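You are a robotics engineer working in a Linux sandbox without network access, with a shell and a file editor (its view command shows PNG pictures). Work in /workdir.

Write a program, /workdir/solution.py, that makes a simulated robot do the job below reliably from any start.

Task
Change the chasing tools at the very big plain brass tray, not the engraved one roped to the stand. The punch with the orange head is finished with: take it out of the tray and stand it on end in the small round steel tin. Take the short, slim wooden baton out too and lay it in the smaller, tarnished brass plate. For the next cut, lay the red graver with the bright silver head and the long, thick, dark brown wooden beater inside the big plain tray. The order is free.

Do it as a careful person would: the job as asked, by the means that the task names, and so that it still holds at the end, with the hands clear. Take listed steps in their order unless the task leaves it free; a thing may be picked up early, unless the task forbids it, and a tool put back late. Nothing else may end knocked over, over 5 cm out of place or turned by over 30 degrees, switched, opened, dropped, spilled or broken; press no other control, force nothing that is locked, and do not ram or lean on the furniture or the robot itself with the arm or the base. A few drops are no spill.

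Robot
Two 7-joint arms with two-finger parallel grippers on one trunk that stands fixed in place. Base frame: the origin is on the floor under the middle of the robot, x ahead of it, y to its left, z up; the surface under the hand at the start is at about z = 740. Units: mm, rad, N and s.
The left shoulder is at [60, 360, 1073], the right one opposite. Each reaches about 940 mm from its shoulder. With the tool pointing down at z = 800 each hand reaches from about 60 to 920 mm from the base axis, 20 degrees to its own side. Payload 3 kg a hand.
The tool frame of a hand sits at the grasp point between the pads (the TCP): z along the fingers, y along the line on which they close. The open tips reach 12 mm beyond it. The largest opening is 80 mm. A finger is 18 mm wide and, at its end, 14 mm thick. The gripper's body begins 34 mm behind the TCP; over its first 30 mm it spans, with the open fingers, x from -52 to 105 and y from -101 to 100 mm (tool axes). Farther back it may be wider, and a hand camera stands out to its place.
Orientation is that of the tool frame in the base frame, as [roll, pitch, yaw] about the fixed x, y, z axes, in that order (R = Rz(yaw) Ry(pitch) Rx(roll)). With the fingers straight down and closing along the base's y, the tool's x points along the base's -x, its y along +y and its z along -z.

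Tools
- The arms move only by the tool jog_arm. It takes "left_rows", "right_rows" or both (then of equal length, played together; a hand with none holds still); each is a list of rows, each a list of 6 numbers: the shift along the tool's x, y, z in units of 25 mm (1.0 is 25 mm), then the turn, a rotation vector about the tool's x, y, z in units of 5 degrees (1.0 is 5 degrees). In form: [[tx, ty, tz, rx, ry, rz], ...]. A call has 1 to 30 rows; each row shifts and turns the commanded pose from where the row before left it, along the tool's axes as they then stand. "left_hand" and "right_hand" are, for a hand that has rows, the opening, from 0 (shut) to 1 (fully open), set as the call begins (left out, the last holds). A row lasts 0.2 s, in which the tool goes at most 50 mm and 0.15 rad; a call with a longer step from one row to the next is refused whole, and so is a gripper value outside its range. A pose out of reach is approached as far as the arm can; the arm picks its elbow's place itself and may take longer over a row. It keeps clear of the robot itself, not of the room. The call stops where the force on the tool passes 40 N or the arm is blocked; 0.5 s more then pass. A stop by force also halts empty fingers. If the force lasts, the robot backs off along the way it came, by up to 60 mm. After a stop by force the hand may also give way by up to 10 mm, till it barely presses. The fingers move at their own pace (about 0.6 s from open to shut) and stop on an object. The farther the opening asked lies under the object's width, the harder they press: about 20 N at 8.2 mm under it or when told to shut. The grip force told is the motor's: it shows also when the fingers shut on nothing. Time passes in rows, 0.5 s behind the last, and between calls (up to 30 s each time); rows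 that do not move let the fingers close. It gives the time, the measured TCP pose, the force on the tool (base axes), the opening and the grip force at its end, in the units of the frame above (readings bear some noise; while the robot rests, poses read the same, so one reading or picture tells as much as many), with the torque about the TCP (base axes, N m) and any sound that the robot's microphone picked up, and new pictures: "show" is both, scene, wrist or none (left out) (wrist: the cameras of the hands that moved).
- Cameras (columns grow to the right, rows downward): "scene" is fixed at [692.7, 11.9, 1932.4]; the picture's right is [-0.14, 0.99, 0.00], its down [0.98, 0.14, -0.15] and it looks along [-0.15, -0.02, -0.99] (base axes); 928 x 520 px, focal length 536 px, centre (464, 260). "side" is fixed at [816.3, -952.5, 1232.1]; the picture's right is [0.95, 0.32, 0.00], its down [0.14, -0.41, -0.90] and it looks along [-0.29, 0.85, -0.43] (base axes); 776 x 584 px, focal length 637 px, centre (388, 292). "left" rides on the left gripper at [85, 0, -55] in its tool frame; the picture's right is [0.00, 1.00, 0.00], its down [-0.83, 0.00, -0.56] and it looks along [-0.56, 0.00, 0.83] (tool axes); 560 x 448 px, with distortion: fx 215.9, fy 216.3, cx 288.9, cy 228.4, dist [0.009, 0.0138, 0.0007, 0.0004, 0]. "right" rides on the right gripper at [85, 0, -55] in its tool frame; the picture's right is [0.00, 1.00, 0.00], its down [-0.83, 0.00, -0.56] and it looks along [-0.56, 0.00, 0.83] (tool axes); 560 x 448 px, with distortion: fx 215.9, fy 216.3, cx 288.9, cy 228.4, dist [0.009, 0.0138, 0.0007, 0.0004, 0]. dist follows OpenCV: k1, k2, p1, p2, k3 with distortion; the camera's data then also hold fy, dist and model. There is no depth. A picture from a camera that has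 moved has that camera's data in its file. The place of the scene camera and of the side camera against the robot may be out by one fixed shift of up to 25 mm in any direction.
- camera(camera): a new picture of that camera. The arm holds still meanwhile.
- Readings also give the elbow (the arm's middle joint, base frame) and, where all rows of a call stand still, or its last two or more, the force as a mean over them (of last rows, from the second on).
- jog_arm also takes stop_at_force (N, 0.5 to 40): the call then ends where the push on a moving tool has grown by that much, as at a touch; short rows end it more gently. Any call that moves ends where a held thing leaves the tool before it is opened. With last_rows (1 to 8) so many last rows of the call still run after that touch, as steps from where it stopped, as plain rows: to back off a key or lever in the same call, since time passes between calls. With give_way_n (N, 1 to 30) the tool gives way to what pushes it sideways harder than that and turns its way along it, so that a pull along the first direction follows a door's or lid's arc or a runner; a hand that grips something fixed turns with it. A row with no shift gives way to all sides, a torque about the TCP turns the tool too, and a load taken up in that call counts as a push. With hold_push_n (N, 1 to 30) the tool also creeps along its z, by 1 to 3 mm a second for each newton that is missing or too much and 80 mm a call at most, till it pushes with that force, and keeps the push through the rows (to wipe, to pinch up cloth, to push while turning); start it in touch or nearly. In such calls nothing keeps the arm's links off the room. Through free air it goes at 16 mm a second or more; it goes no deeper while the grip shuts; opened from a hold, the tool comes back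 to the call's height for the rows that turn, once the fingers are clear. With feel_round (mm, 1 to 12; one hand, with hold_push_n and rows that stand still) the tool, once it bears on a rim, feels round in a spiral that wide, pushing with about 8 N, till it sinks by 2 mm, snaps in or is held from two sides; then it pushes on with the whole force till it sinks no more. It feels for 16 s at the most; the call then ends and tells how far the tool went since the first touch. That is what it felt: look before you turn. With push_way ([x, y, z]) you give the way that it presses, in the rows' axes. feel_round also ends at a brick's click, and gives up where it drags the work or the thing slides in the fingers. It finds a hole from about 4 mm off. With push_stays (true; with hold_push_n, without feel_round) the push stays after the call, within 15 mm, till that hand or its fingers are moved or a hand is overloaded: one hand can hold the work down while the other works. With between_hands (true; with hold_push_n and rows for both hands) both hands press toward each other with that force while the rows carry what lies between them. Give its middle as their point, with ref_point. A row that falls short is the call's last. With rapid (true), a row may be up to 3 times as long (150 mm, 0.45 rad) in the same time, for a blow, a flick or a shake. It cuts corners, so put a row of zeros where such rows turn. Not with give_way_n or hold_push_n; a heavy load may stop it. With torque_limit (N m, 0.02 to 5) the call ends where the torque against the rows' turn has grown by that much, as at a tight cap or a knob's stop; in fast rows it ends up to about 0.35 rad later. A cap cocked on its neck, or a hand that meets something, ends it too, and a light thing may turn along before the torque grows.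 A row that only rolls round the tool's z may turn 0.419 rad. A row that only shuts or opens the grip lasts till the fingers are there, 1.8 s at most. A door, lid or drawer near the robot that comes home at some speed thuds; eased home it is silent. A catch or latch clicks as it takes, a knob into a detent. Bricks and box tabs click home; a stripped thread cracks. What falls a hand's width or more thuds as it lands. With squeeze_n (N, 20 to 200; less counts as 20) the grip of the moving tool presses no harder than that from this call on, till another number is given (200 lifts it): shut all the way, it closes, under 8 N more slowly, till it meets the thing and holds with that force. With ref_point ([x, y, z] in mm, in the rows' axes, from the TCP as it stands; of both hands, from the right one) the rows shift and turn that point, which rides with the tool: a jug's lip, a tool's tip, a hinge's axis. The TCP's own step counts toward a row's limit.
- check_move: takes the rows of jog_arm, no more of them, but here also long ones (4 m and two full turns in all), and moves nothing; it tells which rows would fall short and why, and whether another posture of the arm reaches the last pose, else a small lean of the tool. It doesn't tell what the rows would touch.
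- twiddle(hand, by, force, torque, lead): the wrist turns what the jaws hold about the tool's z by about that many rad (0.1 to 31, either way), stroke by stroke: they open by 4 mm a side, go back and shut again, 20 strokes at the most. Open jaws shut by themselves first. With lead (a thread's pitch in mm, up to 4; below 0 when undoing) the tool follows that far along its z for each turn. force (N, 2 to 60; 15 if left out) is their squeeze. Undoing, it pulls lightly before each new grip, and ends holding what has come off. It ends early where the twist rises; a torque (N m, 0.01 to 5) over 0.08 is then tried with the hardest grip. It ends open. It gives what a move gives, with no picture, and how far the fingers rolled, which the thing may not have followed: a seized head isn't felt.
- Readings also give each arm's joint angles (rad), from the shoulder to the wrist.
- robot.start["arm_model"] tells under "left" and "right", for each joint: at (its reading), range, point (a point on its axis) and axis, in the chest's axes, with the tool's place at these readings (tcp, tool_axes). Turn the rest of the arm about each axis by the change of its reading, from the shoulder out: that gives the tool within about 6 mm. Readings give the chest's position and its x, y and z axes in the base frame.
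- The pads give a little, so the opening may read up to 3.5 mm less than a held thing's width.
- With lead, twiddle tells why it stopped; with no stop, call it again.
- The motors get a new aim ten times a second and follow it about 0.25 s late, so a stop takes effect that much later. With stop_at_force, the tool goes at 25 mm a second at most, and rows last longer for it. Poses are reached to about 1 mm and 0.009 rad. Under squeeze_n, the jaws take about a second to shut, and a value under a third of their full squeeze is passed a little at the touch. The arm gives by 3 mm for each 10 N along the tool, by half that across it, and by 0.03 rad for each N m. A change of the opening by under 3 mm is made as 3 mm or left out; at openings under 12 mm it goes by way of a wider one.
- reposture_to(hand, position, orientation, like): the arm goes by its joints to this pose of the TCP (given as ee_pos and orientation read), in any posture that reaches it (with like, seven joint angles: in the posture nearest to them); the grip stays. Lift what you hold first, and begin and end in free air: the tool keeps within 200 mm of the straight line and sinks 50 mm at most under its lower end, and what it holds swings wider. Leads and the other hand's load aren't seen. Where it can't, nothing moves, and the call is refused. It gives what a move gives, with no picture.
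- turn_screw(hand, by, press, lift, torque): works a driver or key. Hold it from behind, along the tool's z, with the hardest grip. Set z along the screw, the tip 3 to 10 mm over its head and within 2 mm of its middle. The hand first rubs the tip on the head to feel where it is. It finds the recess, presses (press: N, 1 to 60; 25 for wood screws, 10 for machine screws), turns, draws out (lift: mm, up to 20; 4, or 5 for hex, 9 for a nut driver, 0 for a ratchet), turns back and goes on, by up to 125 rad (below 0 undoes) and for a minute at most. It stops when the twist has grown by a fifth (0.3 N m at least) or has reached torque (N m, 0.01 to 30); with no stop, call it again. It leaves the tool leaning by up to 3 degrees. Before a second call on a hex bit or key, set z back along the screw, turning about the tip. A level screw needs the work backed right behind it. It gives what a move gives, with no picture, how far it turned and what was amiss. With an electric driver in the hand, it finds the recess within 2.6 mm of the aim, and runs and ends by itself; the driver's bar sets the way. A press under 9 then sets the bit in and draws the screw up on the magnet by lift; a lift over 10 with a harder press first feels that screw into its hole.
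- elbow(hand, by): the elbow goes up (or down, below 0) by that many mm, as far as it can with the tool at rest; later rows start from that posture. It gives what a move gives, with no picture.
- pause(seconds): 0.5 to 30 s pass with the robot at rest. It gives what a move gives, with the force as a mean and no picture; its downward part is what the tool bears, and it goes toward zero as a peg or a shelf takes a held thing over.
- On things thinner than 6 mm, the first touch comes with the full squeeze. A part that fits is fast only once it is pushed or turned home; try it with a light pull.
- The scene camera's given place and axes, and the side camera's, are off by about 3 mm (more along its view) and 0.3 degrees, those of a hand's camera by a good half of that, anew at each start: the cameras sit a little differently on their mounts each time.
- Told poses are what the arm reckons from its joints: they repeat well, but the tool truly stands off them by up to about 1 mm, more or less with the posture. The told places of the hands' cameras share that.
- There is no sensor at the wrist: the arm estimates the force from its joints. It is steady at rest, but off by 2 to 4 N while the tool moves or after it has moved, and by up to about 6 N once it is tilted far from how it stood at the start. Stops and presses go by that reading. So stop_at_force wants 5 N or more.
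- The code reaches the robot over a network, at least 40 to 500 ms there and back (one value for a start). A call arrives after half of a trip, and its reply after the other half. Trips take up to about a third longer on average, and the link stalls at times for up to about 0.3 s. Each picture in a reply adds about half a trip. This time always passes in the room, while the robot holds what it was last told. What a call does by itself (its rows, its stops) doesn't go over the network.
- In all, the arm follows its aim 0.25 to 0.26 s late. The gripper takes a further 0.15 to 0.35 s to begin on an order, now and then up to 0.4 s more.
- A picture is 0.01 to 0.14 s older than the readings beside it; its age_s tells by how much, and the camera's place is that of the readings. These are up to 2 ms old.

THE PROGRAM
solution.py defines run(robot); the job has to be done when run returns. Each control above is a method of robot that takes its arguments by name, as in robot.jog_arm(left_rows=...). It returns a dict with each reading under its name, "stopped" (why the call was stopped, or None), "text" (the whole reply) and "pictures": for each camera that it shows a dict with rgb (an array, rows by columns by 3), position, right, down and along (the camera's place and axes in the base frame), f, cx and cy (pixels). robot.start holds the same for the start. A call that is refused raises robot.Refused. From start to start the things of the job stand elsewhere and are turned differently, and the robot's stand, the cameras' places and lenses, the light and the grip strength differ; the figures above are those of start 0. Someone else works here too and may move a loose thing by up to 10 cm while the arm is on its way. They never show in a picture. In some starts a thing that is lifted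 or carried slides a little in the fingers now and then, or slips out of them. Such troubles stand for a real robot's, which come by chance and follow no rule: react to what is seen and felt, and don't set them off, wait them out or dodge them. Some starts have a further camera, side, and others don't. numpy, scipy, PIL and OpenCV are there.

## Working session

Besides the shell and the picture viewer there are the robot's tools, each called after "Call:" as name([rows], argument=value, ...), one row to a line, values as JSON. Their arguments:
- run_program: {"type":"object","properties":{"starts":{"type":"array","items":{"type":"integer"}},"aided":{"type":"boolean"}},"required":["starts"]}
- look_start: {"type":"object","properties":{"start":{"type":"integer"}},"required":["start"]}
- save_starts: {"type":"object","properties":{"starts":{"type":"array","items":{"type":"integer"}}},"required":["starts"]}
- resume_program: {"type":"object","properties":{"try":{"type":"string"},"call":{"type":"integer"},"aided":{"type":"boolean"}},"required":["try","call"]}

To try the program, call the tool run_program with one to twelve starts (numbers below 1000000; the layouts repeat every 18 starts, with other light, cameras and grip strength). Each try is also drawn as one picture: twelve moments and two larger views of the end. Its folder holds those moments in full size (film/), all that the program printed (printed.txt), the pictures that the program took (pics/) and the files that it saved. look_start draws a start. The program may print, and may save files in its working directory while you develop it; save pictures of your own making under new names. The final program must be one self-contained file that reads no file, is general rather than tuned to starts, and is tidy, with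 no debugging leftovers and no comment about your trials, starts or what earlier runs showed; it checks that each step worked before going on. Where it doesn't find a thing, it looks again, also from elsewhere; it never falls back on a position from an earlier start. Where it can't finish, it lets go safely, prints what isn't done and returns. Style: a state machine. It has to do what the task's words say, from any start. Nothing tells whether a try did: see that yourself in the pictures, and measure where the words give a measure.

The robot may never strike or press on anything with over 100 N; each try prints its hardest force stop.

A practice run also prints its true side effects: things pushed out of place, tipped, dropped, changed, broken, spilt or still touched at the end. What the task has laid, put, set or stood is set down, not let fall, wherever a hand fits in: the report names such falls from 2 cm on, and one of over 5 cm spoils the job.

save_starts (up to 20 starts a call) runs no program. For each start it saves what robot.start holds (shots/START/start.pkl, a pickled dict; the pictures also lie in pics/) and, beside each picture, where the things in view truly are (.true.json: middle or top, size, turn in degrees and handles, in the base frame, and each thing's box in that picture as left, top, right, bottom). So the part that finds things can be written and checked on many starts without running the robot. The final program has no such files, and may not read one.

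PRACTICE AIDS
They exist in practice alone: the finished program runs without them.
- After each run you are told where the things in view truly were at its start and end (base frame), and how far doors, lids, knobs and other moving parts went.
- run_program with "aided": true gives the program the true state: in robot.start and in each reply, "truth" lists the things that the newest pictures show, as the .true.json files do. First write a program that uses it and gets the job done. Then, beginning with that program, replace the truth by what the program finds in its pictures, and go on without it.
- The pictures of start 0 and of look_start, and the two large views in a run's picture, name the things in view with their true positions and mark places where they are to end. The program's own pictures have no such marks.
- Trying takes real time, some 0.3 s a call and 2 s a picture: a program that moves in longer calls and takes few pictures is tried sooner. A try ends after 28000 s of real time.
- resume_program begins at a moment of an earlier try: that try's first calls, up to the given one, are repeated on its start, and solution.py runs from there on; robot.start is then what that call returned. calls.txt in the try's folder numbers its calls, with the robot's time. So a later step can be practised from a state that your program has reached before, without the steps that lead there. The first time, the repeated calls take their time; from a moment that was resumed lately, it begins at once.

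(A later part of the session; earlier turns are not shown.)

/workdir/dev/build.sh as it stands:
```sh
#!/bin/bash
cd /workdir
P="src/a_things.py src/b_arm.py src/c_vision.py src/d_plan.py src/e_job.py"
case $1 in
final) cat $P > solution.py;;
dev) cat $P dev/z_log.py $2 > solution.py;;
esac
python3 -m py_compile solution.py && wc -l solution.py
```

View /workdir/runs/027_start311/film.png

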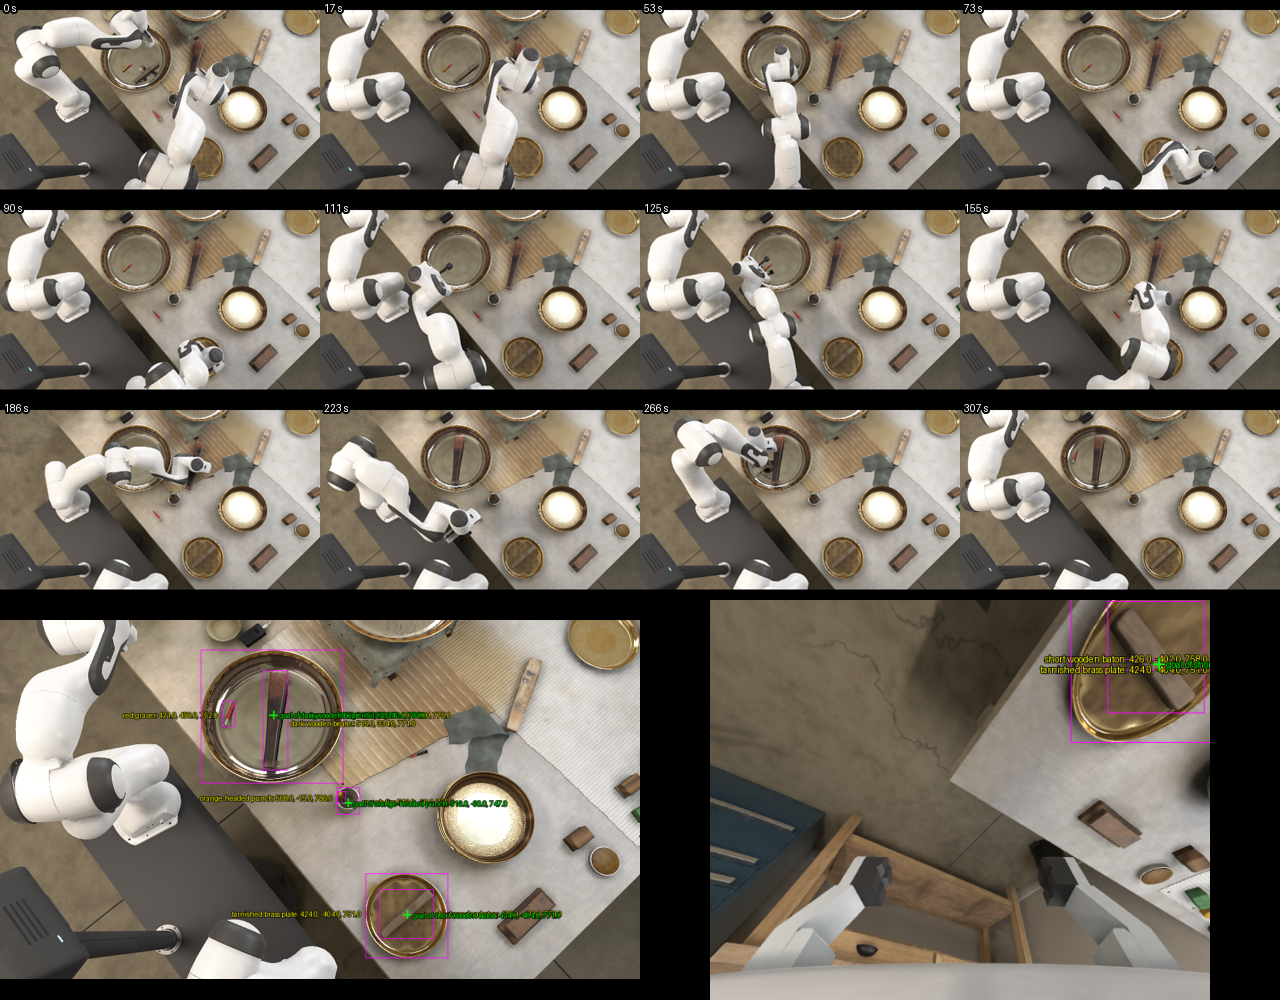

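```bash
cd /workdir; dev/build.sh final; awk 'length>120 {print FILENAME": "FNR": "length}' solution.py; python3 -m pyflakes solution.py 2>&1 | head; python3 - <<'EOF'
import re,collections
s=open('/workdir/solution.py').read()
names=set(re.findall(r'^\s*def (\w+)|^class (\w+)|^\s*([A-Z_]{3,}) =',s,flags=re.M))
for t in names:
    n=''.join(t)
    if len(re.findall(r'\b'+n+r'\b',s))<2: print('unused?',n)
EOF
sed -n '/^# -* the job/,$p' solution.py
```

```text
1288 solution.py
python3.13: No module named pyflakes
unused? recover
unused? set_down
unused? confirm
unused? finish
unused? carry
unused? approach
unused? choose
# ------------------------------------------------------------------- the job

class State(enum.Enum):
    SURVEY = enum.auto()
    CHOOSE = enum.auto()
    APPROACH = enum.auto()
    GRASP = enum.auto()
    CARRY = enum.auto()
    AIM = enum.auto()
    SET_DOWN = enum.auto()
    CONFIRM = enum.auto()
    RECOVER = enum.auto()
    FINISH = enum.auto()
    END = enum.auto()


LOAD_HEIGHT = 865.0         # of the underside of what is carried
MAX_TRIES = 7               # for each rod
MAX_TROUBLES = 16
PLAIN_FIT = 1.1             # a sighting from afar that needs no close look
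EXPECTED_FIT = 0.85         # enough where the thing was last seen or put
FAINT_FIT = 0.7             # still worth a close look
# Where the hands' cameras look over the bench from: hand, x, y, yaw, pitch.
SURVEYS = (
    (("left", 440, 380, 0, -15), ("left", 560, 140, 0, -5),
     ("right", 440, -340, 0, -15), ("right", 600, -80, 0, -5)),
    (("left", 580, 420, -30, -15), ("left", 420, 60, 20, -20),
     ("right", 560, -400, 30, -15), ("right", 440, -60, -20, -20)),
)


class Job:
    """The state machine: each state's method does its step, checks it and returns the next state."""

    def __init__(self, robot):
        self.robot = robot
        self.arms = {hand: Arm(robot, hand) for hand in HANDS}
        self.casts = {hand: colour_cast(robot.start["pictures"][hand]) for hand in HANDS}
        self.bench = Bench()
        self.planner = Planner(self.arms, self.bench)
        self.surveyed = False           # nothing has been touched since the last survey
        self.laid = set()               # the rods that a hand has set down at home
        self.tries = dict.fromkeys(RODS, 0)
        self.troubles = 0
        self.rod = self.plan = self.hold = None

    def run(self):
        state = State.SURVEY
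        while state is not State.END:
            try:
                state = getattr(self, state.name.lower())()
            except (Trouble, self.robot.Refused) as trouble:
                print(f"{state.name}: {trouble}")
                self.troubles += 1
                state = State.RECOVER if self.troubles < MAX_TROUBLES + 4 else State.END
        for rod in RODS:
            if not self.bench.is_home(rod):
                print(f"Not done: the {rod.name} is not seen in the {rod.home.name}.")

    # ---- helpers

    @property
    def arm(self):
        return self.arms[self.plan.grasp.hand]

    def park(self, arm):
        arm.travel(Pose(np.array([230.0, 650.0 * arm.side, 1100.0]), 55.0 * arm.side))

    def make_way(self, hand):
        self.park(self.arms["left" if hand == "right" else "right"])

    def look(self, arm):
        picture = self.robot.camera(camera=arm.hand)["pictures"][arm.hand]
        return View(picture, self.casts[arm.hand], arm.pose, arm.opening)

    def look_from(self, hand, pose):
        self.make_way(hand)
        self.arms[hand].travel(pose)
        return self.look(self.arms[hand])

    def look_closely(self, point):
        """A view from straight over a point of the bench, or None if no hand gets there."""
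        arms = sorted(self.arms.values(), key=lambda arm: apart(point, arm.model.shoulder))
        for turn, arm in itertools.product((0, 180, 90, -90), arms):
            pose = arm.model.unwound(Pose(point, arm.model.azimuth(point) + turn, -25))
            pose = pose.moved(point + 260 * UP - pose.to_base(CAMERA))
            if arm.model.posture(pose) is not None:
                return self.look_from(arm.hand, pose)
        return None

    def seek(self, thing, views):
        """Where a survey's views show the thing, or None; doubtful places get a close look."""
        best = Sighting(1.0, None)
        for sighting in sightings(thing, views, self.bench):
            best = max(best, sighting)
            if best.fit < PLAIN_FIT and sighting.fit > FAINT_FIT and (view := self.look_closely(sighting.spot.at)):
                best = max([best, *sightings(thing, [view], self.bench, sighting.spot)])
        return best.spot

    def find(self, thing, view, slack=0.0):
        """Look for a thing near its last place and note a shift of more than the slack; returns whether it is seen."""
        known = self.bench[thing]
        for sighting in sightings(thing, [view.past(self.hold) if self.hold else view], self.bench, known):
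            shift = apart(sighting.spot.at, known.at)
            if sighting.fit > (EXPECTED_FIT if shift < 20 else 1):
                if shift >= slack:
                    self.bench.shift(thing, sighting.spot)
                return True
        return False

    def misses(self, vessel, view, share, exact=False):
        """Whether the view should show that share of the vessel, and does not."""
        expected = share_in_view(vessel, view.past(self.hold) if self.hold else view, self.bench[vessel])
        return expected > share and not self.find(vessel, view, 0.0 if exact else 6 + vessel.radius / 10)

    def follow(self, rod, view):
        """Follow the rod and the vessels that are well in view; returns whether they are all there."""
        lost = [self.misses(vessel, view, 0.7) for vessel in VESSELS if vessel in self.bench]
        return self.find(rod, view) and not any(lost)

    def is_holding(self):
        width = self.hold.rod.width(self.hold.grasp.along)
        return 0.45 * width < self.arm.opening < 1.25 * width + 4

    def check_hold(self):
        if not self.is_holding():
            raise Trouble(f"the {self.rod.name} has slipped out")

    def replan_put(self):
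        put = self.planner.put(self.hold, self.plan.put.yaw)
        if put is None:
            raise Trouble(f"there is no way to set the {self.rod.name} down")
        self.plan.put = put

    def over(self, pose):
        """The pose raised so that the held rod passes over everything."""
        ends = pose.to_base(self.hold.point(np.array([-0.5, 0.5]) * self.rod.length))
        lowest = min(ends[:, 2].min() - max(self.rod.heights) / 2, pose.to_base(HAND_BODY)[:, 2].min())
        return pose.moved((LOAD_HEIGHT - lowest) * UP)

    def aside(self, pose):
        """The pose drawn sideways toward the shoulder, for a look past the fingers."""
        across = heading(pose.yaw + 90)
        inward = np.sign(across @ (self.arm.model.shoulder - pose.at))
        return self.arm.model.within_reach(pose.moved(60 * inward * across))

    def lookout(self, height):
        """A pose that high over the take, shifted along the rod till the camera shows both its ends."""
        rod, take, ahead, poses = self.rod, self.plan.take, heading(self.plan.take.yaw), []
        for pitch in (take.pitch, take.pitch - 10):
            pose = replace(take, pitch=pitch).moved(height * UP)
            eye = pose.to_base(CAMERA) - self.bench[rod].at - max(rod.heights) * UP
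            nearest, farthest = eye @ ahead + eye[2] * np.tan(np.radians(np.minimum(pitch + FIELD_OF_VIEW, 80)))
            poses.append(pose.moved(min(max(0.0, rod.length / 2 - farthest), -rod.length / 2 - nearest) * ahead))
        return self.arm.model.within_reach(min(poses, key=self.arm.model.overreach))

    def sink(self, goal, near, relief):
        """Go down past the goal, slowly near it, till something touches, and ease off; returns the height left."""
        arm = self.arm
        if not arm.feel(goal.moved(near * UP), 5.0):
            arm.feel(goal.moved(-(near + 3) * UP), 1.0)
        left = arm.pose.at[2] - goal.at[2]
        arm.move(arm.pose.moved(relief * UP))
        return left

    def let_go(self):
        """Open the fingers and draw the hand back."""
        arm, hold = self.arm, self.hold
        in_tin = hold.rod is PUNCH and not self.plan.stage
        arm.grip(max(arm.opening, hold.rod.width(hold.grasp.along)) + (5 if in_tin else 16))
        self.hold = None
        arm.move(arm.aim.moved(50 * (unit(UP - arm.aim.axes[:, 2]) if in_tin else UP)), step=15)

    # ---- states

    def survey(self):
        """Look over the whole bench, and again from elsewhere if something is missing."""
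        for stations in SURVEYS:
            views = [self.look_from(hand, Pose(np.array([x, y, 1100.0]), yaw, pitch))
                     for hand, x, y, yaw, pitch in stations]
            if stations is SURVEYS[0]:
                self.bench.clear()
            for thing in VESSELS + RODS:
                if thing not in self.bench and (spot := self.seek(thing, views)):
                    self.bench[thing] = spot
            if len(self.bench) == len(VESSELS + RODS):
                break
        self.surveyed = True
        return State.CHOOSE

    def choose(self):
        """Plan for the next rod that is not yet set down at home; with none left, look the bench over."""
        for rod in RODS:
            known = rod in self.bench and rod.home in self.bench
            done = self.bench.is_home(rod) and (rod in self.laid or rod is PUNCH)
            if known and not done and self.tries[rod] < MAX_TRIES and (plan := self.planner.plan(rod)):
                self.rod, self.plan, self.surveyed = rod, plan, False
                self.tries[rod] += 1
                return State.APPROACH
        return State.FINISH if self.surveyed else State.SURVEY

    def approach(self):
        """Come down over the rod, looking at it on the way and following it."""
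        for look in range(4):
            before, arm = self.plan, self.arm
            self.make_way(arm.hand)
            hover = self.lookout(max(80, min(130, 0.6 * self.rod.length))) if look else self.aside(self.lookout(190))
            if look and apart(arm.aim.at, hover.at) < 90 and abs(arm.aim.yaw - hover.yaw) < 50:
                arm.move(hover)
            else:
                arm.travel(hover)
            if not self.follow(self.rod, self.look(arm)):
                print(f"The {self.rod.name} or a vessel is not where it was.")
                return State.SURVEY
            plan = self.planner.plan(self.rod, before)
            if plan is None:
                return State.SURVEY
            self.plan = plan
            if look and self.arm is arm and not plan.take.differs(before.take, 20, 0.3):
                return State.GRASP
        return State.CHOOSE

    def grasp(self):
        """Feel down round the rod, shut the fingers on it and lift it."""
        rod, arm, grasp, take = self.rod, self.arm, self.plan.grasp, self.plan.take
        arm.move(take.moved((rod.heights[1] + 30) * UP), step=20, opening=grasp.opening(rod))
        if self.sink(take, near=6, relief=1.0) > 8:
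            raise Trouble(f"the fingers met something over the {rod.name}")
        arm.grip(0)
        self.hold = Hold.of(rod, grasp, self.bench[rod])
        self.laid.discard(rod)
        if not self.is_holding():
            raise Trouble(f"the fingers missed the {rod.name}")
        arm.move(arm.aim.moved(25 * UP), step=8)
        self.check_hold()
        return State.CARRY

    def carry(self):
        """Lift the rod over everything and take it to its place."""
        arm, put = self.arm, self.plan.put
        arm.move(self.over(arm.aim), step=20)
        if self.rod is BEATER and apart(arm.aim.at, put.at) > 150:
            # The long load leaves and enters the open bench lengthwise, clear of what stands at the back.
            for pose in [self.over(pose) for pose in (arm.aim, put) if self.bench.vessel_at(pose.at) is None]:
                back = heading(pose.yaw)
                arm.move(pose.moved(170 * back * np.sign(back @ (arm.model.shoulder - pose.at))), step=25)
        self.check_hold()
        return State.SET_DOWN if self.plan.stage else State.AIM

    def aim(self):
        """Look at the vessel once more, and at how the punch sits in the fingers, till the place is settled."""
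        rod, arm, plan, taken = self.rod, self.arm, self.plan, self.hold
        for _ in range(4):
            before = plan.put
            lookout = self.over(self.aside(replace(before, pitch=0)) if rod is PUNCH else before)
            for rise in (0, 110):
                arm.move(arm.model.within_reach(lookout.moved(rise * UP)), step=25)
                self.check_hold()
                if not self.misses(rod.home, self.look(arm), 1.2 * PATTERNS[rod.home].glimpse, exact=rod is PUNCH):
                    break
            else:
                raise Trouble(f"the {rod.home.name} is not where it was")
            self.replan_put()
            if rod is PUNCH:
                before = plan.put
                arm.move(self.over(before), step=25)
                self.check_hold()
                view = self.look(arm)
                self.hold = inspect_punch(taken, view) or taken
                if self.hold is taken:
                    raise Trouble("the punch sits badly in the fingers")
                if self.misses(TIN, view, 0.42):
                    continue
                self.replan_put()
            if not plan.put.differs(before, 25, 0.3):
                return State.SET_DOWN
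        raise Trouble(f"the {rod.home.name} does not stay put")

    def set_down(self):
        """Lower the rod until it bears on its place, then let go."""
        rod, arm, plan = self.rod, self.arm, self.plan
        standing = rod is PUNCH and not plan.stage
        arm.move(self.over(plan.put), step=25)
        if not standing:
            arm.move(plan.put.moved(45 * UP), step=20)
        left = self.sink(plan.put, near=12, relief=1.8)
        self.check_hold()
        if left > 20:
            raise Trouble(f"the {rod.name} met something over its place")
        lying = self.bench.rest(arm.pose.to_base(self.hold.middle), arm.pose.yaw - plan.grasp.flip)
        self.let_go()
        self.bench[rod] = Spot(self.bench[TIN].at, on_end=True) if standing else lying
        if not plan.stage:
            self.laid.add(rod)
        return State.CONFIRM

    def confirm(self):
        """See that the rod has stayed where it was put."""
        arm, rod = self.arm, self.rod
        pose = arm.raised(arm.aim)
        if self.bench[rod].on_end:
            arm.move(pose)
            pose = replace(pose, pitch=-10)
        arm.move(pose, opening=Arm.FULL_OPENING)
        seen = self.follow(rod, self.look(arm))
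        as_planned = self.plan.put is not self.plan.take and (self.plan.stage or self.bench.is_home(rod))
        return State.CHOOSE if seen and as_planned else State.SURVEY

    def recover(self):
        """Lay a held rod back where it came from, or failing that on what is under it; then start afresh."""
        for arm in self.arms.values():
            arm.aim = arm.pose
        if self.plan and not self.surveyed:
            self.planner.setbacks[self.rod, self.plan.grasp.hand, self.plan.grasp.flip] += 1
        if self.hold:
            arm = self.arm
            arm.jog([arm.aim] * 3)
            if self.is_holding() and self.plan.put is not self.plan.take:
                self.plan = replace(self.plan, put=self.plan.take, stage=self.bench[self.rod])
                return State.CARRY
            if self.is_holding():
                arm.feel(arm.aim.at_height(TABLE + 10), 5.0)
            self.let_go()
        return State.SURVEY if self.troubles < MAX_TROUBLES else State.FINISH

    def finish(self):
        for arm in self.arms.values():
            self.park(arm)
        return State.END


def run(robot):
    Job(robot).run()
```

```bash
cd /workdir && wc -l solution.py && ls runs | tail -5 && python3 -c "import ast;ast.parse(open('solution.py').read())" && cp solution.py /tmp/sol_before.py && bash dev/build.sh final && cmp solution.py /tmp/sol_before.py && echo same
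```

```text
1288 solution.py
026_start778820
027_start311
027_start312
027_start316
027_start320
1288 solution.py
same
```

```bash
cd /workdir && sed -n 1,430p solution.py
```

```text
"""Change the chasing tools at the big plain brass tray.

The punch goes on end into the tin, the baton into the tarnished plate, the
graver and the beater into the tray.  Lengths are mm and angles are degrees,
in the robot's base frame, unless a comment says otherwise.
"""
import collections
import copy
import enum
import itertools
from dataclasses import dataclass, field, replace

import cv2
import numpy as np
from scipy import ndimage, optimize
from scipy.spatial.transform import Rotation

TABLE = 740.0
GROUND = TABLE + 4.0        # what lies in the open is on the bare bench or on its thin mat
UP = np.array([0.0, 0.0, 1.0])
HANDS = ("left", "right")


def unit(vector):
    return vector / np.linalg.norm(vector, axis=-1, keepdims=True)


def heading(yaw):
    return np.array([np.cos(np.radians(yaw)), np.sin(np.radians(yaw)), 0.0])


def bearing(vector):
    return float(np.degrees(np.arctan2(vector[1], vector[0])))


def wrap(angle):
    return (angle + 180.0) % 360.0 - 180.0


def apart(a, b):
    """Distance in the plane of the bench."""
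    return np.linalg.norm(np.asarray(a)[..., :2] - np.asarray(b)[..., :2], axis=-1)


# ---------------------------------------------------------------- the things

@dataclass(frozen=True, eq=False)
class Vessel:
    """A round vessel; wall lists (radius, height) from the floor's edge to the rim."""
    name: str
    wall: tuple

    @property
    def floor_radius(self):
        return self.wall[0][0]

    @property
    def floor(self):
        return self.wall[0][1]

    @property
    def radius(self):
        return self.wall[-1][0]

    @property
    def height(self):
        return self.wall[-1][1]


@dataclass(frozen=True, eq=False)
class Rod:
    """A tool; widths and heights are those at its handle end and its working end."""
    name: str
    length: float
    widths: tuple
    heights: tuple
    home: Vessel

    def width(self, along):
        return np.interp(along, (-self.length / 2, self.length / 2), self.widths)

    def height(self, along):
        return np.interp(along, (-self.length / 2, self.length / 2), self.heights)


TRAY = Vessel("big plain tray", ((165, 9.5), (179, 16), (194, 28), (209, 55), (221, 65), (230, 65)))
PLATE = Vessel("tarnished plate", ((106, 7), (114, 19), (118, 23), (121.5, 23)))
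TIN = Vessel("steel tin", ((30.5, 4), (31, 70), (33.5, 70)))
PUNCH = Rod("orange-headed punch", 86, (14, 7), (14, 7), TIN)
BATON = Rod("short baton", 197, (26, 26), (20, 20), PLATE)
GRAVER = Rod("red graver", 98, (16, 8), (16, 8), TRAY)
BEATER = Rod("dark beater", 333, (36, 58), (26, 40), TRAY)
VESSELS = (TRAY, PLATE, TIN)
RODS = (BATON, PUNCH, BEATER, GRAVER)


@dataclass
class Spot:
    """Where a thing is: the middle of its underside, its heading and the slope under it."""
    at: np.ndarray
    yaw: float = 0.0
    slope: np.ndarray = field(default_factory=lambda: np.zeros(2))
    on_end: bool = False

    def level(self, points):
        """Height of the underside's plane at these points."""
        return self.at[2] + (np.asarray(points)[..., :2] - self.at[:2]) @ self.slope

    def along(self, distance):
        points = self.at + np.multiply.outer(distance, heading(self.yaw))
        points[..., 2] = self.level(points)
        return points

    def turned(self, angle, pivot):
        """The same rod, turned about a place on it."""
        return replace(self, at=self.along(pivot) - pivot * heading(self.yaw + angle), yaw=self.yaw + angle)


class Bench(dict):
    """What is known of the bench: a Spot for each thing that has been found."""

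    def vessel_at(self, point):
        for vessel in VESSELS:
            if vessel in self and apart(point, self[vessel].at) < vessel.radius:
                return vessel
        return None

    def rest(self, point, yaw):
        """The Spot of a rod that lies flat with its middle over this point."""
        vessel = self.vessel_at(point)
        if vessel is None:
            return Spot(np.array([point[0], point[1], GROUND]), yaw)
        base = self[vessel]
        return Spot(np.array([point[0], point[1], base.level(point) + vessel.floor]), yaw, base.slope)

    def shift(self, thing, spot):
        """Note a thing's new place; what lies in it goes along."""
        for rod in RODS:
            if rod in self and self.vessel_at(self[rod].at) is thing:
                self[rod] = replace(self[rod], at=self[rod].at + spot.at - self[thing].at)
        self[thing] = spot

    def is_home(self, rod):
        if rod not in self or rod.home not in self:
            return False
        spot = self[rod]
        if rod is PUNCH:
            return spot.on_end
        ends = spot.along(np.array([-0.5, 0.5]) * rod.length)
        return apart(ends, self[rod.home].at).max() < (rod.home.floor_radius + rod.home.radius) / 2

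    def clearance(self, points, ignore=()):
        """Least distance of the points from the vessels' walls and from the rods."""
        least = np.inf
        for thing, spot in self.items():
            if thing in ignore:
                continue
            if isinstance(thing, Vessel):
                table = WALL_DISTANCE[thing]
                radius = np.clip(apart(points, spot.at), 0, table.shape[1] - 1).astype(int)
                height = np.clip(points[:, 2] - spot.level(points), 0, table.shape[0] - 1).astype(int)
                distance = table[height, radius]
            elif spot.on_end:
                distance = np.hypot(np.maximum(apart(points, spot.at) - TIN.radius, 0),
                                    np.maximum(points[:, 2] - spot.at[2] - thing.length, 0))
            else:
                along = (points - spot.at) @ heading(spot.yaw)
                across = (points - spot.at) @ heading(spot.yaw + 90)
                outside = (np.abs(along) - thing.length / 2, np.abs(across) - thing.width(along) / 2,
                           points[:, 2] - spot.level(points) - thing.height(along))
                distance = np.linalg.norm(np.maximum(outside, 0), axis=0)
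            least = min(least, float(distance.min()))
        return least


def wall_distance(vessel, margin=60):
    """Table of the distance from a vessel's wall, by height and radius."""
    free = np.ones((int(vessel.height) + margin, int(vessel.radius) + margin), np.uint8)
    outline = [(vessel.floor_radius, 0), *vessel.wall, (vessel.radius, 0)]
    cv2.fillPoly(free, [np.rint(outline).astype(np.int32)], 0)
    return ndimage.distance_transform_edt(free)


WALL_DISTANCE = {vessel: wall_distance(vessel) for vessel in VESSELS}


# ------------------------------------------------------------------ the arms

MAX_ROWS = 30


@dataclass
class Pose:
    """A pose of the TCP.

    With pitch and roll at 0 the fingers point down and the hand's camera looks
    toward yaw.  Pitch swings the fingers toward yaw, roll swings them to its left.
    """
    at: np.ndarray
    yaw: float
    pitch: float = 0.0
    roll: float = 0.0

    @property
    def axes(self):
        turn = Rotation.from_euler("ZXY", [self.yaw, self.roll, -self.pitch], degrees=True)
        return turn.as_matrix() * [-1, 1, -1]

    def moved(self, shift):
        return replace(self, at=self.at + shift)

    def at_height(self, height):
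        return self.moved((height - self.at[2]) * UP)

    def toward(self, other, share):
        mine = np.array([*self.at, self.yaw, self.pitch, self.roll])
        blend = mine + share * (np.array([*other.at, other.yaw, other.pitch, other.roll]) - mine)
        return Pose(blend[:3], *blend[3:])

    def differs(self, other, shift=0.1, turn=0.002):
        return np.linalg.norm(self.at - other.at) > shift or np.abs(self.axes - other.axes).max() > turn

    def to_base(self, points):
        return self.at + np.asarray(points) @ self.axes.T


def box_points(xs, ys, zs, spacing=8.0):
    """Points on the surface of a box."""
    grids = [np.linspace(a, b, max(2, int(np.ceil(abs(b - a) / spacing)) + 1)) for a, b in (xs, ys, zs)]
    points = np.stack(np.meshgrid(*grids), -1).reshape(-1, 3)
    return points[np.any([np.isin(points[:, k], grid[[0, -1]]) for k, grid in enumerate(grids)], axis=0)]


HAND_BODY = np.vstack([
    box_points((-20, 20), (-96, 96), (-44, -35)),           # palm
    box_points((-26, 26), (-102, 102), (-70, -45), 12),
    box_points((-32, 32), (-102, 102), (-110, -70), 16),
    box_points((-52, -26), (-17, 17), (-88, -44), 12),      # block opposite the camera
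    box_points((-45, 45), (-45, 45), (-170, -110), 20),     # wrist
    [(x, y, z) for y in (-14, 0, 14)                        # camera and its stalk
     for x, z in ((78, -66), (89, -58), (100, -50), (107, -60), (113, -70), (92, -88), (55, -78))],
])
CAMERA = np.array([85.0, 0.0, -55.0])
FIELD_OF_VIEW = np.array([-8.0, 68.0])      # of the camera, from the way that the fingers point
FINGER_TIP = 12.0
FINGER_HALF_WIDTH = 9.0


def finger_points(opening):
    inner = opening / 2
    one = np.vstack([box_points((-9, 9), (inner, inner + 14), (-10, FINGER_TIP), 6),
                     box_points((-10, 10), (inner + 8, inner + 26), (-34, -20), 8)])
    return np.vstack([one, one * [1, -1, 1]])


def tip_depth(pose, opening):
    """How far the fingers reach below the TCP."""
    corner = (FINGER_HALF_WIDTH, opening / 2 + 14, FINGER_TIP)
    return float(np.abs(pose.axes[2]) @ corner)


class Kinematics:
    """Tells whether an arm takes a pose at ease, with its elbow up."""
    STRETCH = 711.0     # shoulder to wrist
    MARGIN = 0.09       # rad, from the joints' ends
    STRAIGHT_ELBOW = 0.55

    def __init__(self, model, chest):
        self.rest = np.array(model["at"])
        self.limits = np.array(model["range"])
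        self.points = np.array(model["point"]) + chest
        self.axes = unit(np.array(model["axis"]))
        self.tcp = np.array(model["tcp"]) + chest
        self.tool = Rotation.from_matrix(np.array(model["tool_axes"]).T).as_matrix()
        self.shoulder = self.points[0]
        wrist = (self.tcp - self.points[5]) @ self.tool
        self.wrist_back, self.wrist_aside = wrist[2], np.hypot(*wrist[:2])

    def azimuth(self, point):
        return bearing(point - self.shoulder)

    def spin(self, point, yaw):
        """The last joint's angle with the hand upright at this point and yaw."""
        turned = yaw - bearing(-self.tool[:, 0]) - self.azimuth(point) + self.azimuth(self.tcp)
        return self.rest[6] + np.sign(self.axes[6, 2]) * np.radians(turned)

    def unwound(self, pose, spin=None):
        """The same pose, with the yaw that puts the last joint nearest this angle, or the middle of its range."""
        spin = self.limits[6].mean() if spin is None else spin
        yaws = [wrap(pose.yaw) + turns for turns in (-360, 0, 360)]
        return replace(pose, yaw=min(yaws, key=lambda yaw: abs(self.spin(pose.at, yaw) - spin)))

    def overreach(self, pose):
        """By how much the pose is too far from the shoulder."""
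        along = pose.axes[:, 2]
        flange = pose.at - self.wrist_back * along - self.shoulder
        stretch = np.hypot(flange @ along, np.linalg.norm(np.cross(flange, along)) - self.wrist_aside)
        return max(0.0, stretch - self.STRETCH)

    def within_reach(self, pose):
        return pose.moved(-self.overreach(pose) * heading(self.azimuth(pose.at)))

    def forward(self, joints):
        turn, shift, points, axes = np.eye(3), np.zeros(3), [], []
        for point, axis, angle in zip(self.points, self.axes, joints - self.rest):
            points.append(turn @ point + shift)
            axes.append(turn @ axis)
            joint = cv2.Rodrigues(axis * angle)[0]
            shift, turn = shift + turn @ (point - joint @ point), turn @ joint
        return turn @ self.tcp + shift, turn @ self.tool, np.array(points), np.array(axes)

    def posture(self, pose):
        """The joints' angles for the pose, or None if the arm does not take it at ease."""
        low, high = (self.limits + [self.MARGIN, -self.MARGIN]).T
        joints = self.rest.copy()
        joints[0] += np.sign(self.axes[0, 2]) * np.radians(self.azimuth(pose.at) - self.azimuth(self.tcp))
        joints[6] = self.spin(pose.at, pose.yaw)
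        if self.overreach(pose) or not low[6] < joints[6] < high[6]:
            return None
        upright = Pose(pose.at - self.wrist_back * (pose.axes[:, 2] + UP), pose.yaw)
        freedom = np.array([1, 1, 0.3, 1, 1, 1, 1])
        for share in np.clip(np.arange(-3, 22) / 8, 0, 1):
            aim = upright.toward(pose, share)
            tcp, tool, points, axes = self.forward(joints)
            error = np.r_[(aim.at - tcp) / 300, cv2.Rodrigues(aim.axes @ tool.T)[0].ravel()]
            if share == 1 and np.linalg.norm(error) < 2e-3:
                at_ease = np.all((joints > low) & (joints < high)) and abs(joints[4]) < 2.0 and joints[5] > 0.05
                return joints if at_ease else None
            jacobian = np.vstack([np.cross(axes, tcp - points).T / 300, axes.T]) * freedom
            step = freedom * (jacobian.T @ np.linalg.solve(jacobian @ jacobian.T + 1e-3 * np.eye(6), error))
            joints += step / max(1.0, np.abs(step).max() / 0.4)
            joints[3] = max(joints[3], self.STRAIGHT_ELBOW)
        return None


class Trouble(Exception):
    """A step has not gone as planned."""


class Arm:
    """Moves one hand and keeps track of the commanded pose."""
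    FULL_OPENING = 80.0
    CLEAR_HEIGHT = 940.0        # of the TCP: an empty hand passes over the things of the job
    SWING_HEIGHT = 1030.0       # and swings round the shoulder at this height, within this radius
    SWING_RADIUS = 610.0

    def __init__(self, robot, hand):
        self.robot, self.hand = robot, hand
        self.side = 1 if hand == "left" else -1
        self.reading = robot.start
        self.model = Kinematics(robot.start["arm_model"][hand], np.array(robot.start["chest position"]))
        self.aim = self.pose

    @property
    def pose(self):
        axes = Rotation.from_euler("xyz", self.reading[self.hand + "_orientation"]).as_matrix()
        yaw, roll, pitch = Rotation.from_matrix(axes * [-1, 1, -1]).as_euler("ZXY", degrees=True)
        pose = Pose(np.array(self.reading[self.hand + "_ee_pos"]), yaw, -pitch, roll)
        return self.model.unwound(pose, self.reading[self.hand + "_joint angles"][6])

    @property
    def opening(self):
        return self.reading[self.hand + "_grip_width"]

    def jog(self, poses, opening=None, **options):
        """Play the poses as rows; returns why the call was stopped, or None."""
        if opening is not None:
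            options[self.hand + "_hand"] = float(np.clip(opening / self.FULL_OPENING, 0, 1))
        rows = []
        for start, goal in zip([self.aim, *poses], poses):
            turn = Rotation.from_matrix(start.axes.T @ goal.axes).as_rotvec(degrees=True)
            rows.append([*map(float, (goal.at - start.at) @ start.axes / 25), *map(float, turn / 5)])
        self.reading = self.robot.jog_arm(**{self.hand + "_rows": rows}, **options)
        arrived = not self.reading["stopped"] and not self.pose.differs(poses[-1], 3.0, 0.025)
        self.aim = poses[-1] if arrived else self.pose
        return self.reading["stopped"]

    def arc(self, goal, step):
        """Poses from here to the goal round the shoulder, a step apart at the most, easing in and out."""
        start, shoulder = self.aim, self.model.shoulder
        radii = apart([start.at, goal.at], shoulder)
        azimuths = np.array([self.model.azimuth(start.at), self.model.azimuth(goal.at)])
        way = np.linalg.norm([*np.diff(radii), *np.radians(np.diff(azimuths)) * radii.max(), goal.at[2] - start.at[2]])
        turn = np.hypot(goal.yaw - start.yaw, abs(goal.pitch - start.pitch) + abs(goal.roll - start.roll))
        count = int(np.ceil(max(way / step, turn / min(7.5, step / 4)))) + 1
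        speed = np.minimum(np.minimum(np.arange(1, count + 1), np.arange(count, 0, -1)), 2)
        poses = []
        for share in np.cumsum(speed) / speed.sum():
            pose = start.toward(goal, share)
            at = shoulder + np.interp(share, (0, 1), radii) * heading(np.interp(share, (0, 1), azimuths))
            poses.append(replace(pose, at=at).at_height(pose.at[2]))
        return poses

    def move(self, goal, step=45.0, opening=None):
        """Go to the goal through free air and check the arrival."""
        for _ in range(5):
            poses = self.arc(goal, step)
            if len(poses) > MAX_ROWS:
                poses = self.arc(poses[min(len(poses) // 2, MAX_ROWS - 4)], step)
            stopped = self.jog(poses, opening)
            if stopped:
                raise Trouble(f"{self.hand} hand: {stopped}")
            if not self.aim.differs(goal):
                return
        raise Trouble(f"{self.hand} hand fell short of its goal")

    def raised(self, pose):
        return self.model.within_reach(pose.at_height(max(pose.at[2], self.CLEAR_HEIGHT)))

    def swung(self, pose):
        """The nearest pose from which the arm may swing freely."""
        outward = pose.at - self.model.shoulder
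        excess = max(0.0, apart(pose.at, self.model.shoulder) - self.SWING_RADIUS)
        drawn = Pose(pose.at - excess * heading(bearing(outward)), pose.yaw, np.clip(pose.pitch, -20, 0))
        return drawn.at_height(max(pose.at[2], self.SWING_HEIGHT))

    def swing(self, goal):
        """Go to the goal by the joints; where the robot finds no such way, by rows."""
        joints = self.model.posture(goal)
        try:
            self.reading = self.robot.reposture_to(
                hand=self.hand, position=goal.at.tolist(), like=None if joints is None else joints.tolist(),
                orientation=Rotation.from_matrix(goal.axes).as_euler("xyz").tolist())
        except self.robot.Refused:
            self.move(goal)
        if self.reading["stopped"] or self.pose.differs(goal, 3.0, 0.025):
            self.aim = self.pose
            raise Trouble(f"{self.hand} hand: {self.reading['stopped'] or 'fell short of its goal'}")
        self.aim = goal
```

Call:
run_program(starts=[90014,180003,360010,450001,540008,630017])

```text
start 90014: the program ran to its end; ended at 274 s after 124 calls; force stops 0; side effects: none; picture: runs/028_start90014/film.png
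truly, at the start (base frame, mm): orange-headed punch middle [538.0, 340.0, 751.0], turned -90.0 degrees; punch tin middle [552.0, -17.0, 775.0], turned 125.0 degrees; short wooden baton middle [610.0, 230.0, 760.0], turned 0.0 degrees; tarnished brass plate middle [507.0, -264.0, 751.0], turned -163.0 degrees; red graver middle [480.0, -29.0, 745.0], turned 0.0 degrees; big blank tray middle [614.0, 340.0, 775.0], turned -90.0 degrees; dark wooden beater middle [876.0, 61.0, 766.0], turned 35.0 degrees
truly, at the end (base frame, mm): orange-headed punch middle [547.0, -2.0, 785.0], turned -160.0 degrees; punch tin middle [552.0, -17.0, 775.0], turned 125.0 degrees; short wooden baton middle [505.0, -269.0, 758.0], turned 0.0 degrees; tarnished brass plate middle [507.0, -264.0, 751.0], turned -163.0 degrees; red graver middle [699.0, 288.0, 757.0], turned -75.0 degrees; big blank tray middle [614.0, 340.0, 775.0], turned -90.0 degrees; dark wooden beater middle [614.0, 337.0, 771.0], turned 45.0 degrees

start 180003: the program ran to its end; ended at 302 s after 129 calls; force stops 0; side effects: none; picture: runs/028_start180003/film.png
truly, at the start (base frame, mm): orange-headed punch middle [538.0, 290.0, 751.0], turned -90.0 degrees; punch tin middle [657.0, -80.0, 775.0], turned -90.0 degrees; short wooden baton middle [610.0, 180.0, 760.0], turned 0.0 degrees; tarnished brass plate middle [516.0, -320.0, 751.0], turned -165.0 degrees; red graver middle [480.0, -79.0, 745.0], turned 0.0 degrees; big blank tray middle [614.0, 290.0, 775.0], turned -90.0 degrees; dark wooden beater middle [876.0, 11.0, 766.0], turned 35.0 degrees; black footed tray middle [896.0, -395.0, 799.0], turned 0.0 degrees; black footed tray middle [897.0, -392.0,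 782.0], turned -45.0 degrees; black footed tray middle [898.0, -390.0, 765.0], turned -90.0 degrees
truly, at the end (base frame, mm): orange-headed punch middle [656.0, -63.0, 786.0], turned -171.0 degrees; punch tin middle [658.0, -80.0, 775.0], turned -90.0 degrees; short wooden baton middle [516.0, -325.0, 758.0], turned -1.0 degrees; tarnished brass plate middle [516.0, -320.0, 751.0], turned -165.0 degrees; red graver middle [657.0, 203.0, 756.0], turned 0.0 degrees; big blank tray middle [614.0, 290.0, 775.0], turned -90.0 degrees; dark wooden beater middle [611.0, 287.0, 770.0], turned 35.0 degrees

start 360010: the program ran to its end; ended at 339 s after 150 calls; force stops 0; side effects: none; picture: runs/028_start360010/film.png
truly, at the start (base frame, mm): orange-headed punch middle [488.0, 390.0, 751.0], turned -90.0 degrees; punch tin middle [516.0, 99.0, 775.0], turned -81.0 degrees; short wooden baton middle [560.0, 280.0, 760.0], turned 0.0 degrees; tarnished brass plate middle [445.0, -321.0, 751.0], turned -45.0 degrees; red graver middle [430.0, 21.0, 745.0], turned 0.0 degrees; big blank tray middle [564.0, 390.0, 775.0], turned -90.0 degrees; dark wooden beater middle [826.0, 111.0, 766.0], turned 35.0 degrees
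truly, at the end (base frame, mm): orange-headed punch middle [507.0, 112.0, 785.0], turned 174.0 degrees; punch tin middle [516.0, 99.0, 775.0], turned -81.0 degrees; short wooden baton middle [447.0, -321.0, 758.0], turned 0.0 degrees; tarnished brass plate middle [445.0, -321.0, 751.0], turned -45.0 degrees; red graver middle [424.0, 453.0, 750.0], turned 155.0 degrees; big blank tray middle [564.0, 390.0, 775.0], turned -90.0 degrees; dark wooden beater middle [564.0, 393.0, 771.0], turned 44.0 degrees

start 450001: the program ran to its end; ended at 312 s after 129 calls; force stops 0; side effects: none; picture: runs/028_start450001/film.png
truly, at the start (base frame, mm): orange-headed punch middle [438.0, 240.0, 751.0], turned -90.0 degrees; punch tin middle [505.0, -101.0, 775.0], turned 22.0 degrees; short wooden baton middle [510.0, 130.0, 760.0], turned 0.0 degrees; tarnished brass plate middle [390.0, -340.0, 751.0], turned 167.0 degrees; red graver middle [380.0, -129.0, 745.0], turned 0.0 degrees; big blank tray middle [514.0, 240.0, 775.0], turned -90.0 degrees; dark wooden beater middle [776.0, -39.0, 766.0], turned 35.0 degrees; power bank middle [661.0, 536.0, 749.0], turned -180.0 degrees; black-headed punch middle [802.0, -156.0, 744.0], turned 70.0 degrees; power bank plug middle [711.0, 536.0, 749.0], turned -178.0 degrees
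truly, at the end (base frame, mm): orange-headed punch middle [500.0, -87.0, 785.0], turned -158.0 degrees; punch tin middle [505.0, -101.0, 775.0], turned 22.0 degrees; short wooden baton middle [386.0, -339.0, 758.0], turned 0.0 degrees; tarnished brass plate middle [390.0, -340.0, 751.0], turned 167.0 degrees; red graver middle [570.0, 227.0, 756.0], turned 51.0 degrees; big blank tray middle [514.0, 240.0, 775.0], turned -90.0 degrees; dark wooden beater middle [510.0, 238.0, 770.0], turned 35.0 degrees

start 540008: the program ran to its end; ended at 298 s after 121 calls; force stops 0; side effects: none; picture: runs/028_start540008/film.png
truly, at the start (base frame, mm): orange-headed punch middle [488.0, 290.0, 751.0], turned -90.0 degrees; punch tin middle [491.0, -20.0, 775.0], turned -81.0 degrees; short wooden baton middle [560.0, 180.0, 760.0], turned 0.0 degrees; tarnished brass plate middle [474.0, -351.0, 751.0], turned 99.0 degrees; red graver middle [430.0, -79.0, 745.0], turned 0.0 degrees; big blank tray middle [564.0, 290.0, 775.0], turned -90.0 degrees; dark wooden beater middle [826.0, 11.0, 766.0], turned 35.0 degrees; black footed tray middle [846.0, -395.0, 799.0], turned 0.0 degrees; black footed tray middle [847.0, -392.0, 782.0], turned -45.0 degrees; black footed tray middle [848.0, -390.0, 765.0], turned -90.0 degrees; black-headed punch middle [852.0, -106.0, 744.0], turned 70.0 degrees
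truly, at the end (base frame, mm): orange-headed punch middle [482.0, -6.0, 785.0], turned -149.0 degrees; punch tin middle [491.0, -20.0, 775.0], turned -81.0 degrees; short wooden baton middle [476.0, -350.0, 758.0], turned -1.0 degrees; tarnished brass plate middle [474.0, -351.0, 751.0], turned 99.0 degrees; red graver middle [650.0, 244.0, 757.0], turned -62.0 degrees; big blank tray middle [564.0, 290.0, 775.0], turned -90.0 degrees; dark wooden beater middle [567.0, 292.0, 771.0], turned 35.0 degrees

start 630017: the program ran to its end; ended at 328 s after 128 calls; force stops 0; side effects: none; picture: runs/028_start630017/film.png
truly, at the start (base frame, mm): orange-headed punch middle [488.0, 240.0, 751.0], turned -90.0 degrees; punch tin middle [544.0, -68.0, 775.0], turned 154.0 degrees; short wooden baton middle [560.0, 130.0, 760.0], turned 0.0 degrees; tarnished brass plate middle [500.0, -300.0, 751.0], turned -90.0 degrees; red graver middle [430.0, -129.0, 745.0], turned 0.0 degrees; big blank tray middle [564.0, 240.0, 775.0], turned -90.0 degrees; dark wooden beater middle [826.0, -39.0, 766.0], turned 35.0 degrees
truly, at the end (base frame, mm): orange-headed punch middle [537.0, -51.0, 786.0], turned -159.0 degrees; punch tin middle [544.0, -68.0, 775.0], turned 154.0 degrees; short wooden baton middle [502.0, -302.0, 758.0], turned 0.0 degrees; tarnished brass plate middle [500.0, -300.0, 751.0], turned -90.0 degrees; red graver middle [634.0, 222.0, 757.0], turned -79.0 degrees; big blank tray middle [564.0, 240.0, 775.0], turned -90.0 degrees; dark wooden beater middle [563.0, 237.0, 770.0], turned 35.0 degrees
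```

```bash
cd /workdir && for d in runs/028_*; do echo "== $d"; cat $d/printed.txt; done; tail -60 runs/028_start360010/calls.txt | cut -c1-220
```

```text
== runs/028_start180003
== runs/028_start360010
== runs/028_start450001
== runs/028_start540008
== runs/028_start630017
== runs/028_start90014
91 205.9 s reposture_to
92 210.1 s reposture_to
93 211.8 s jog_arm
94 212.2 s camera
95 214.0 s jog_arm
96 214.2 s camera
97 217.2 s jog_arm
98 221.3 s jog_arm
99 224.1 s jog_arm
100 225.2 s jog_arm
101 227.7 s jog_arm
102 229.4 s jog_arm
103 231.6 s jog_arm
104 234.1 s jog_arm
105 238.8 s jog_arm
106 239.0 s camera
107 240.5 s jog_arm
108 242.2 s jog_arm
109 244.3 s jog_arm
110 247.4 s jog_arm
111 248.5 s jog_arm
112 250.8 s jog_arm
113 252.5 s jog_arm
114 254.0 s jog_arm
115 254.2 s camera
116 256.7 s jog_arm
117 259.4 s reposture_to
118 260.7 s jog_arm
119 260.9 s camera
120 263.5 s jog_arm
121 263.7 s camera
122 266.1 s jog_arm
123 268.2 s jog_arm
124 271.7 s jog_arm
125 272.9 s jog_arm
126 275.2 s jog_arm
127 276.9 s jog_arm
128 279.1 s jog_arm
129 284.0 s jog_arm
130 284.3 s camera
131 285.8 s jog_arm
132 287.6 s jog_arm
133 289.7 s jog_arm
134 293.8 s jog_arm
135 294.8 s jog_arm
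136 297.1 s jog_arm
137 298.9 s jog_arm
138 301.2 s jog_arm
139 301.4 s camera
140 303.9 s jog_arm
141 307.7 s reposture_to
142 307.9 s camera
143 310.4 s reposture_to
144 310.7 s camera
145 314.8 s reposture_to
146 317.5 s reposture_to
147 317.7 s camera
148 320.0 s reposture_to
149 320.1 s camera
150 339.1 s reposture_to
```

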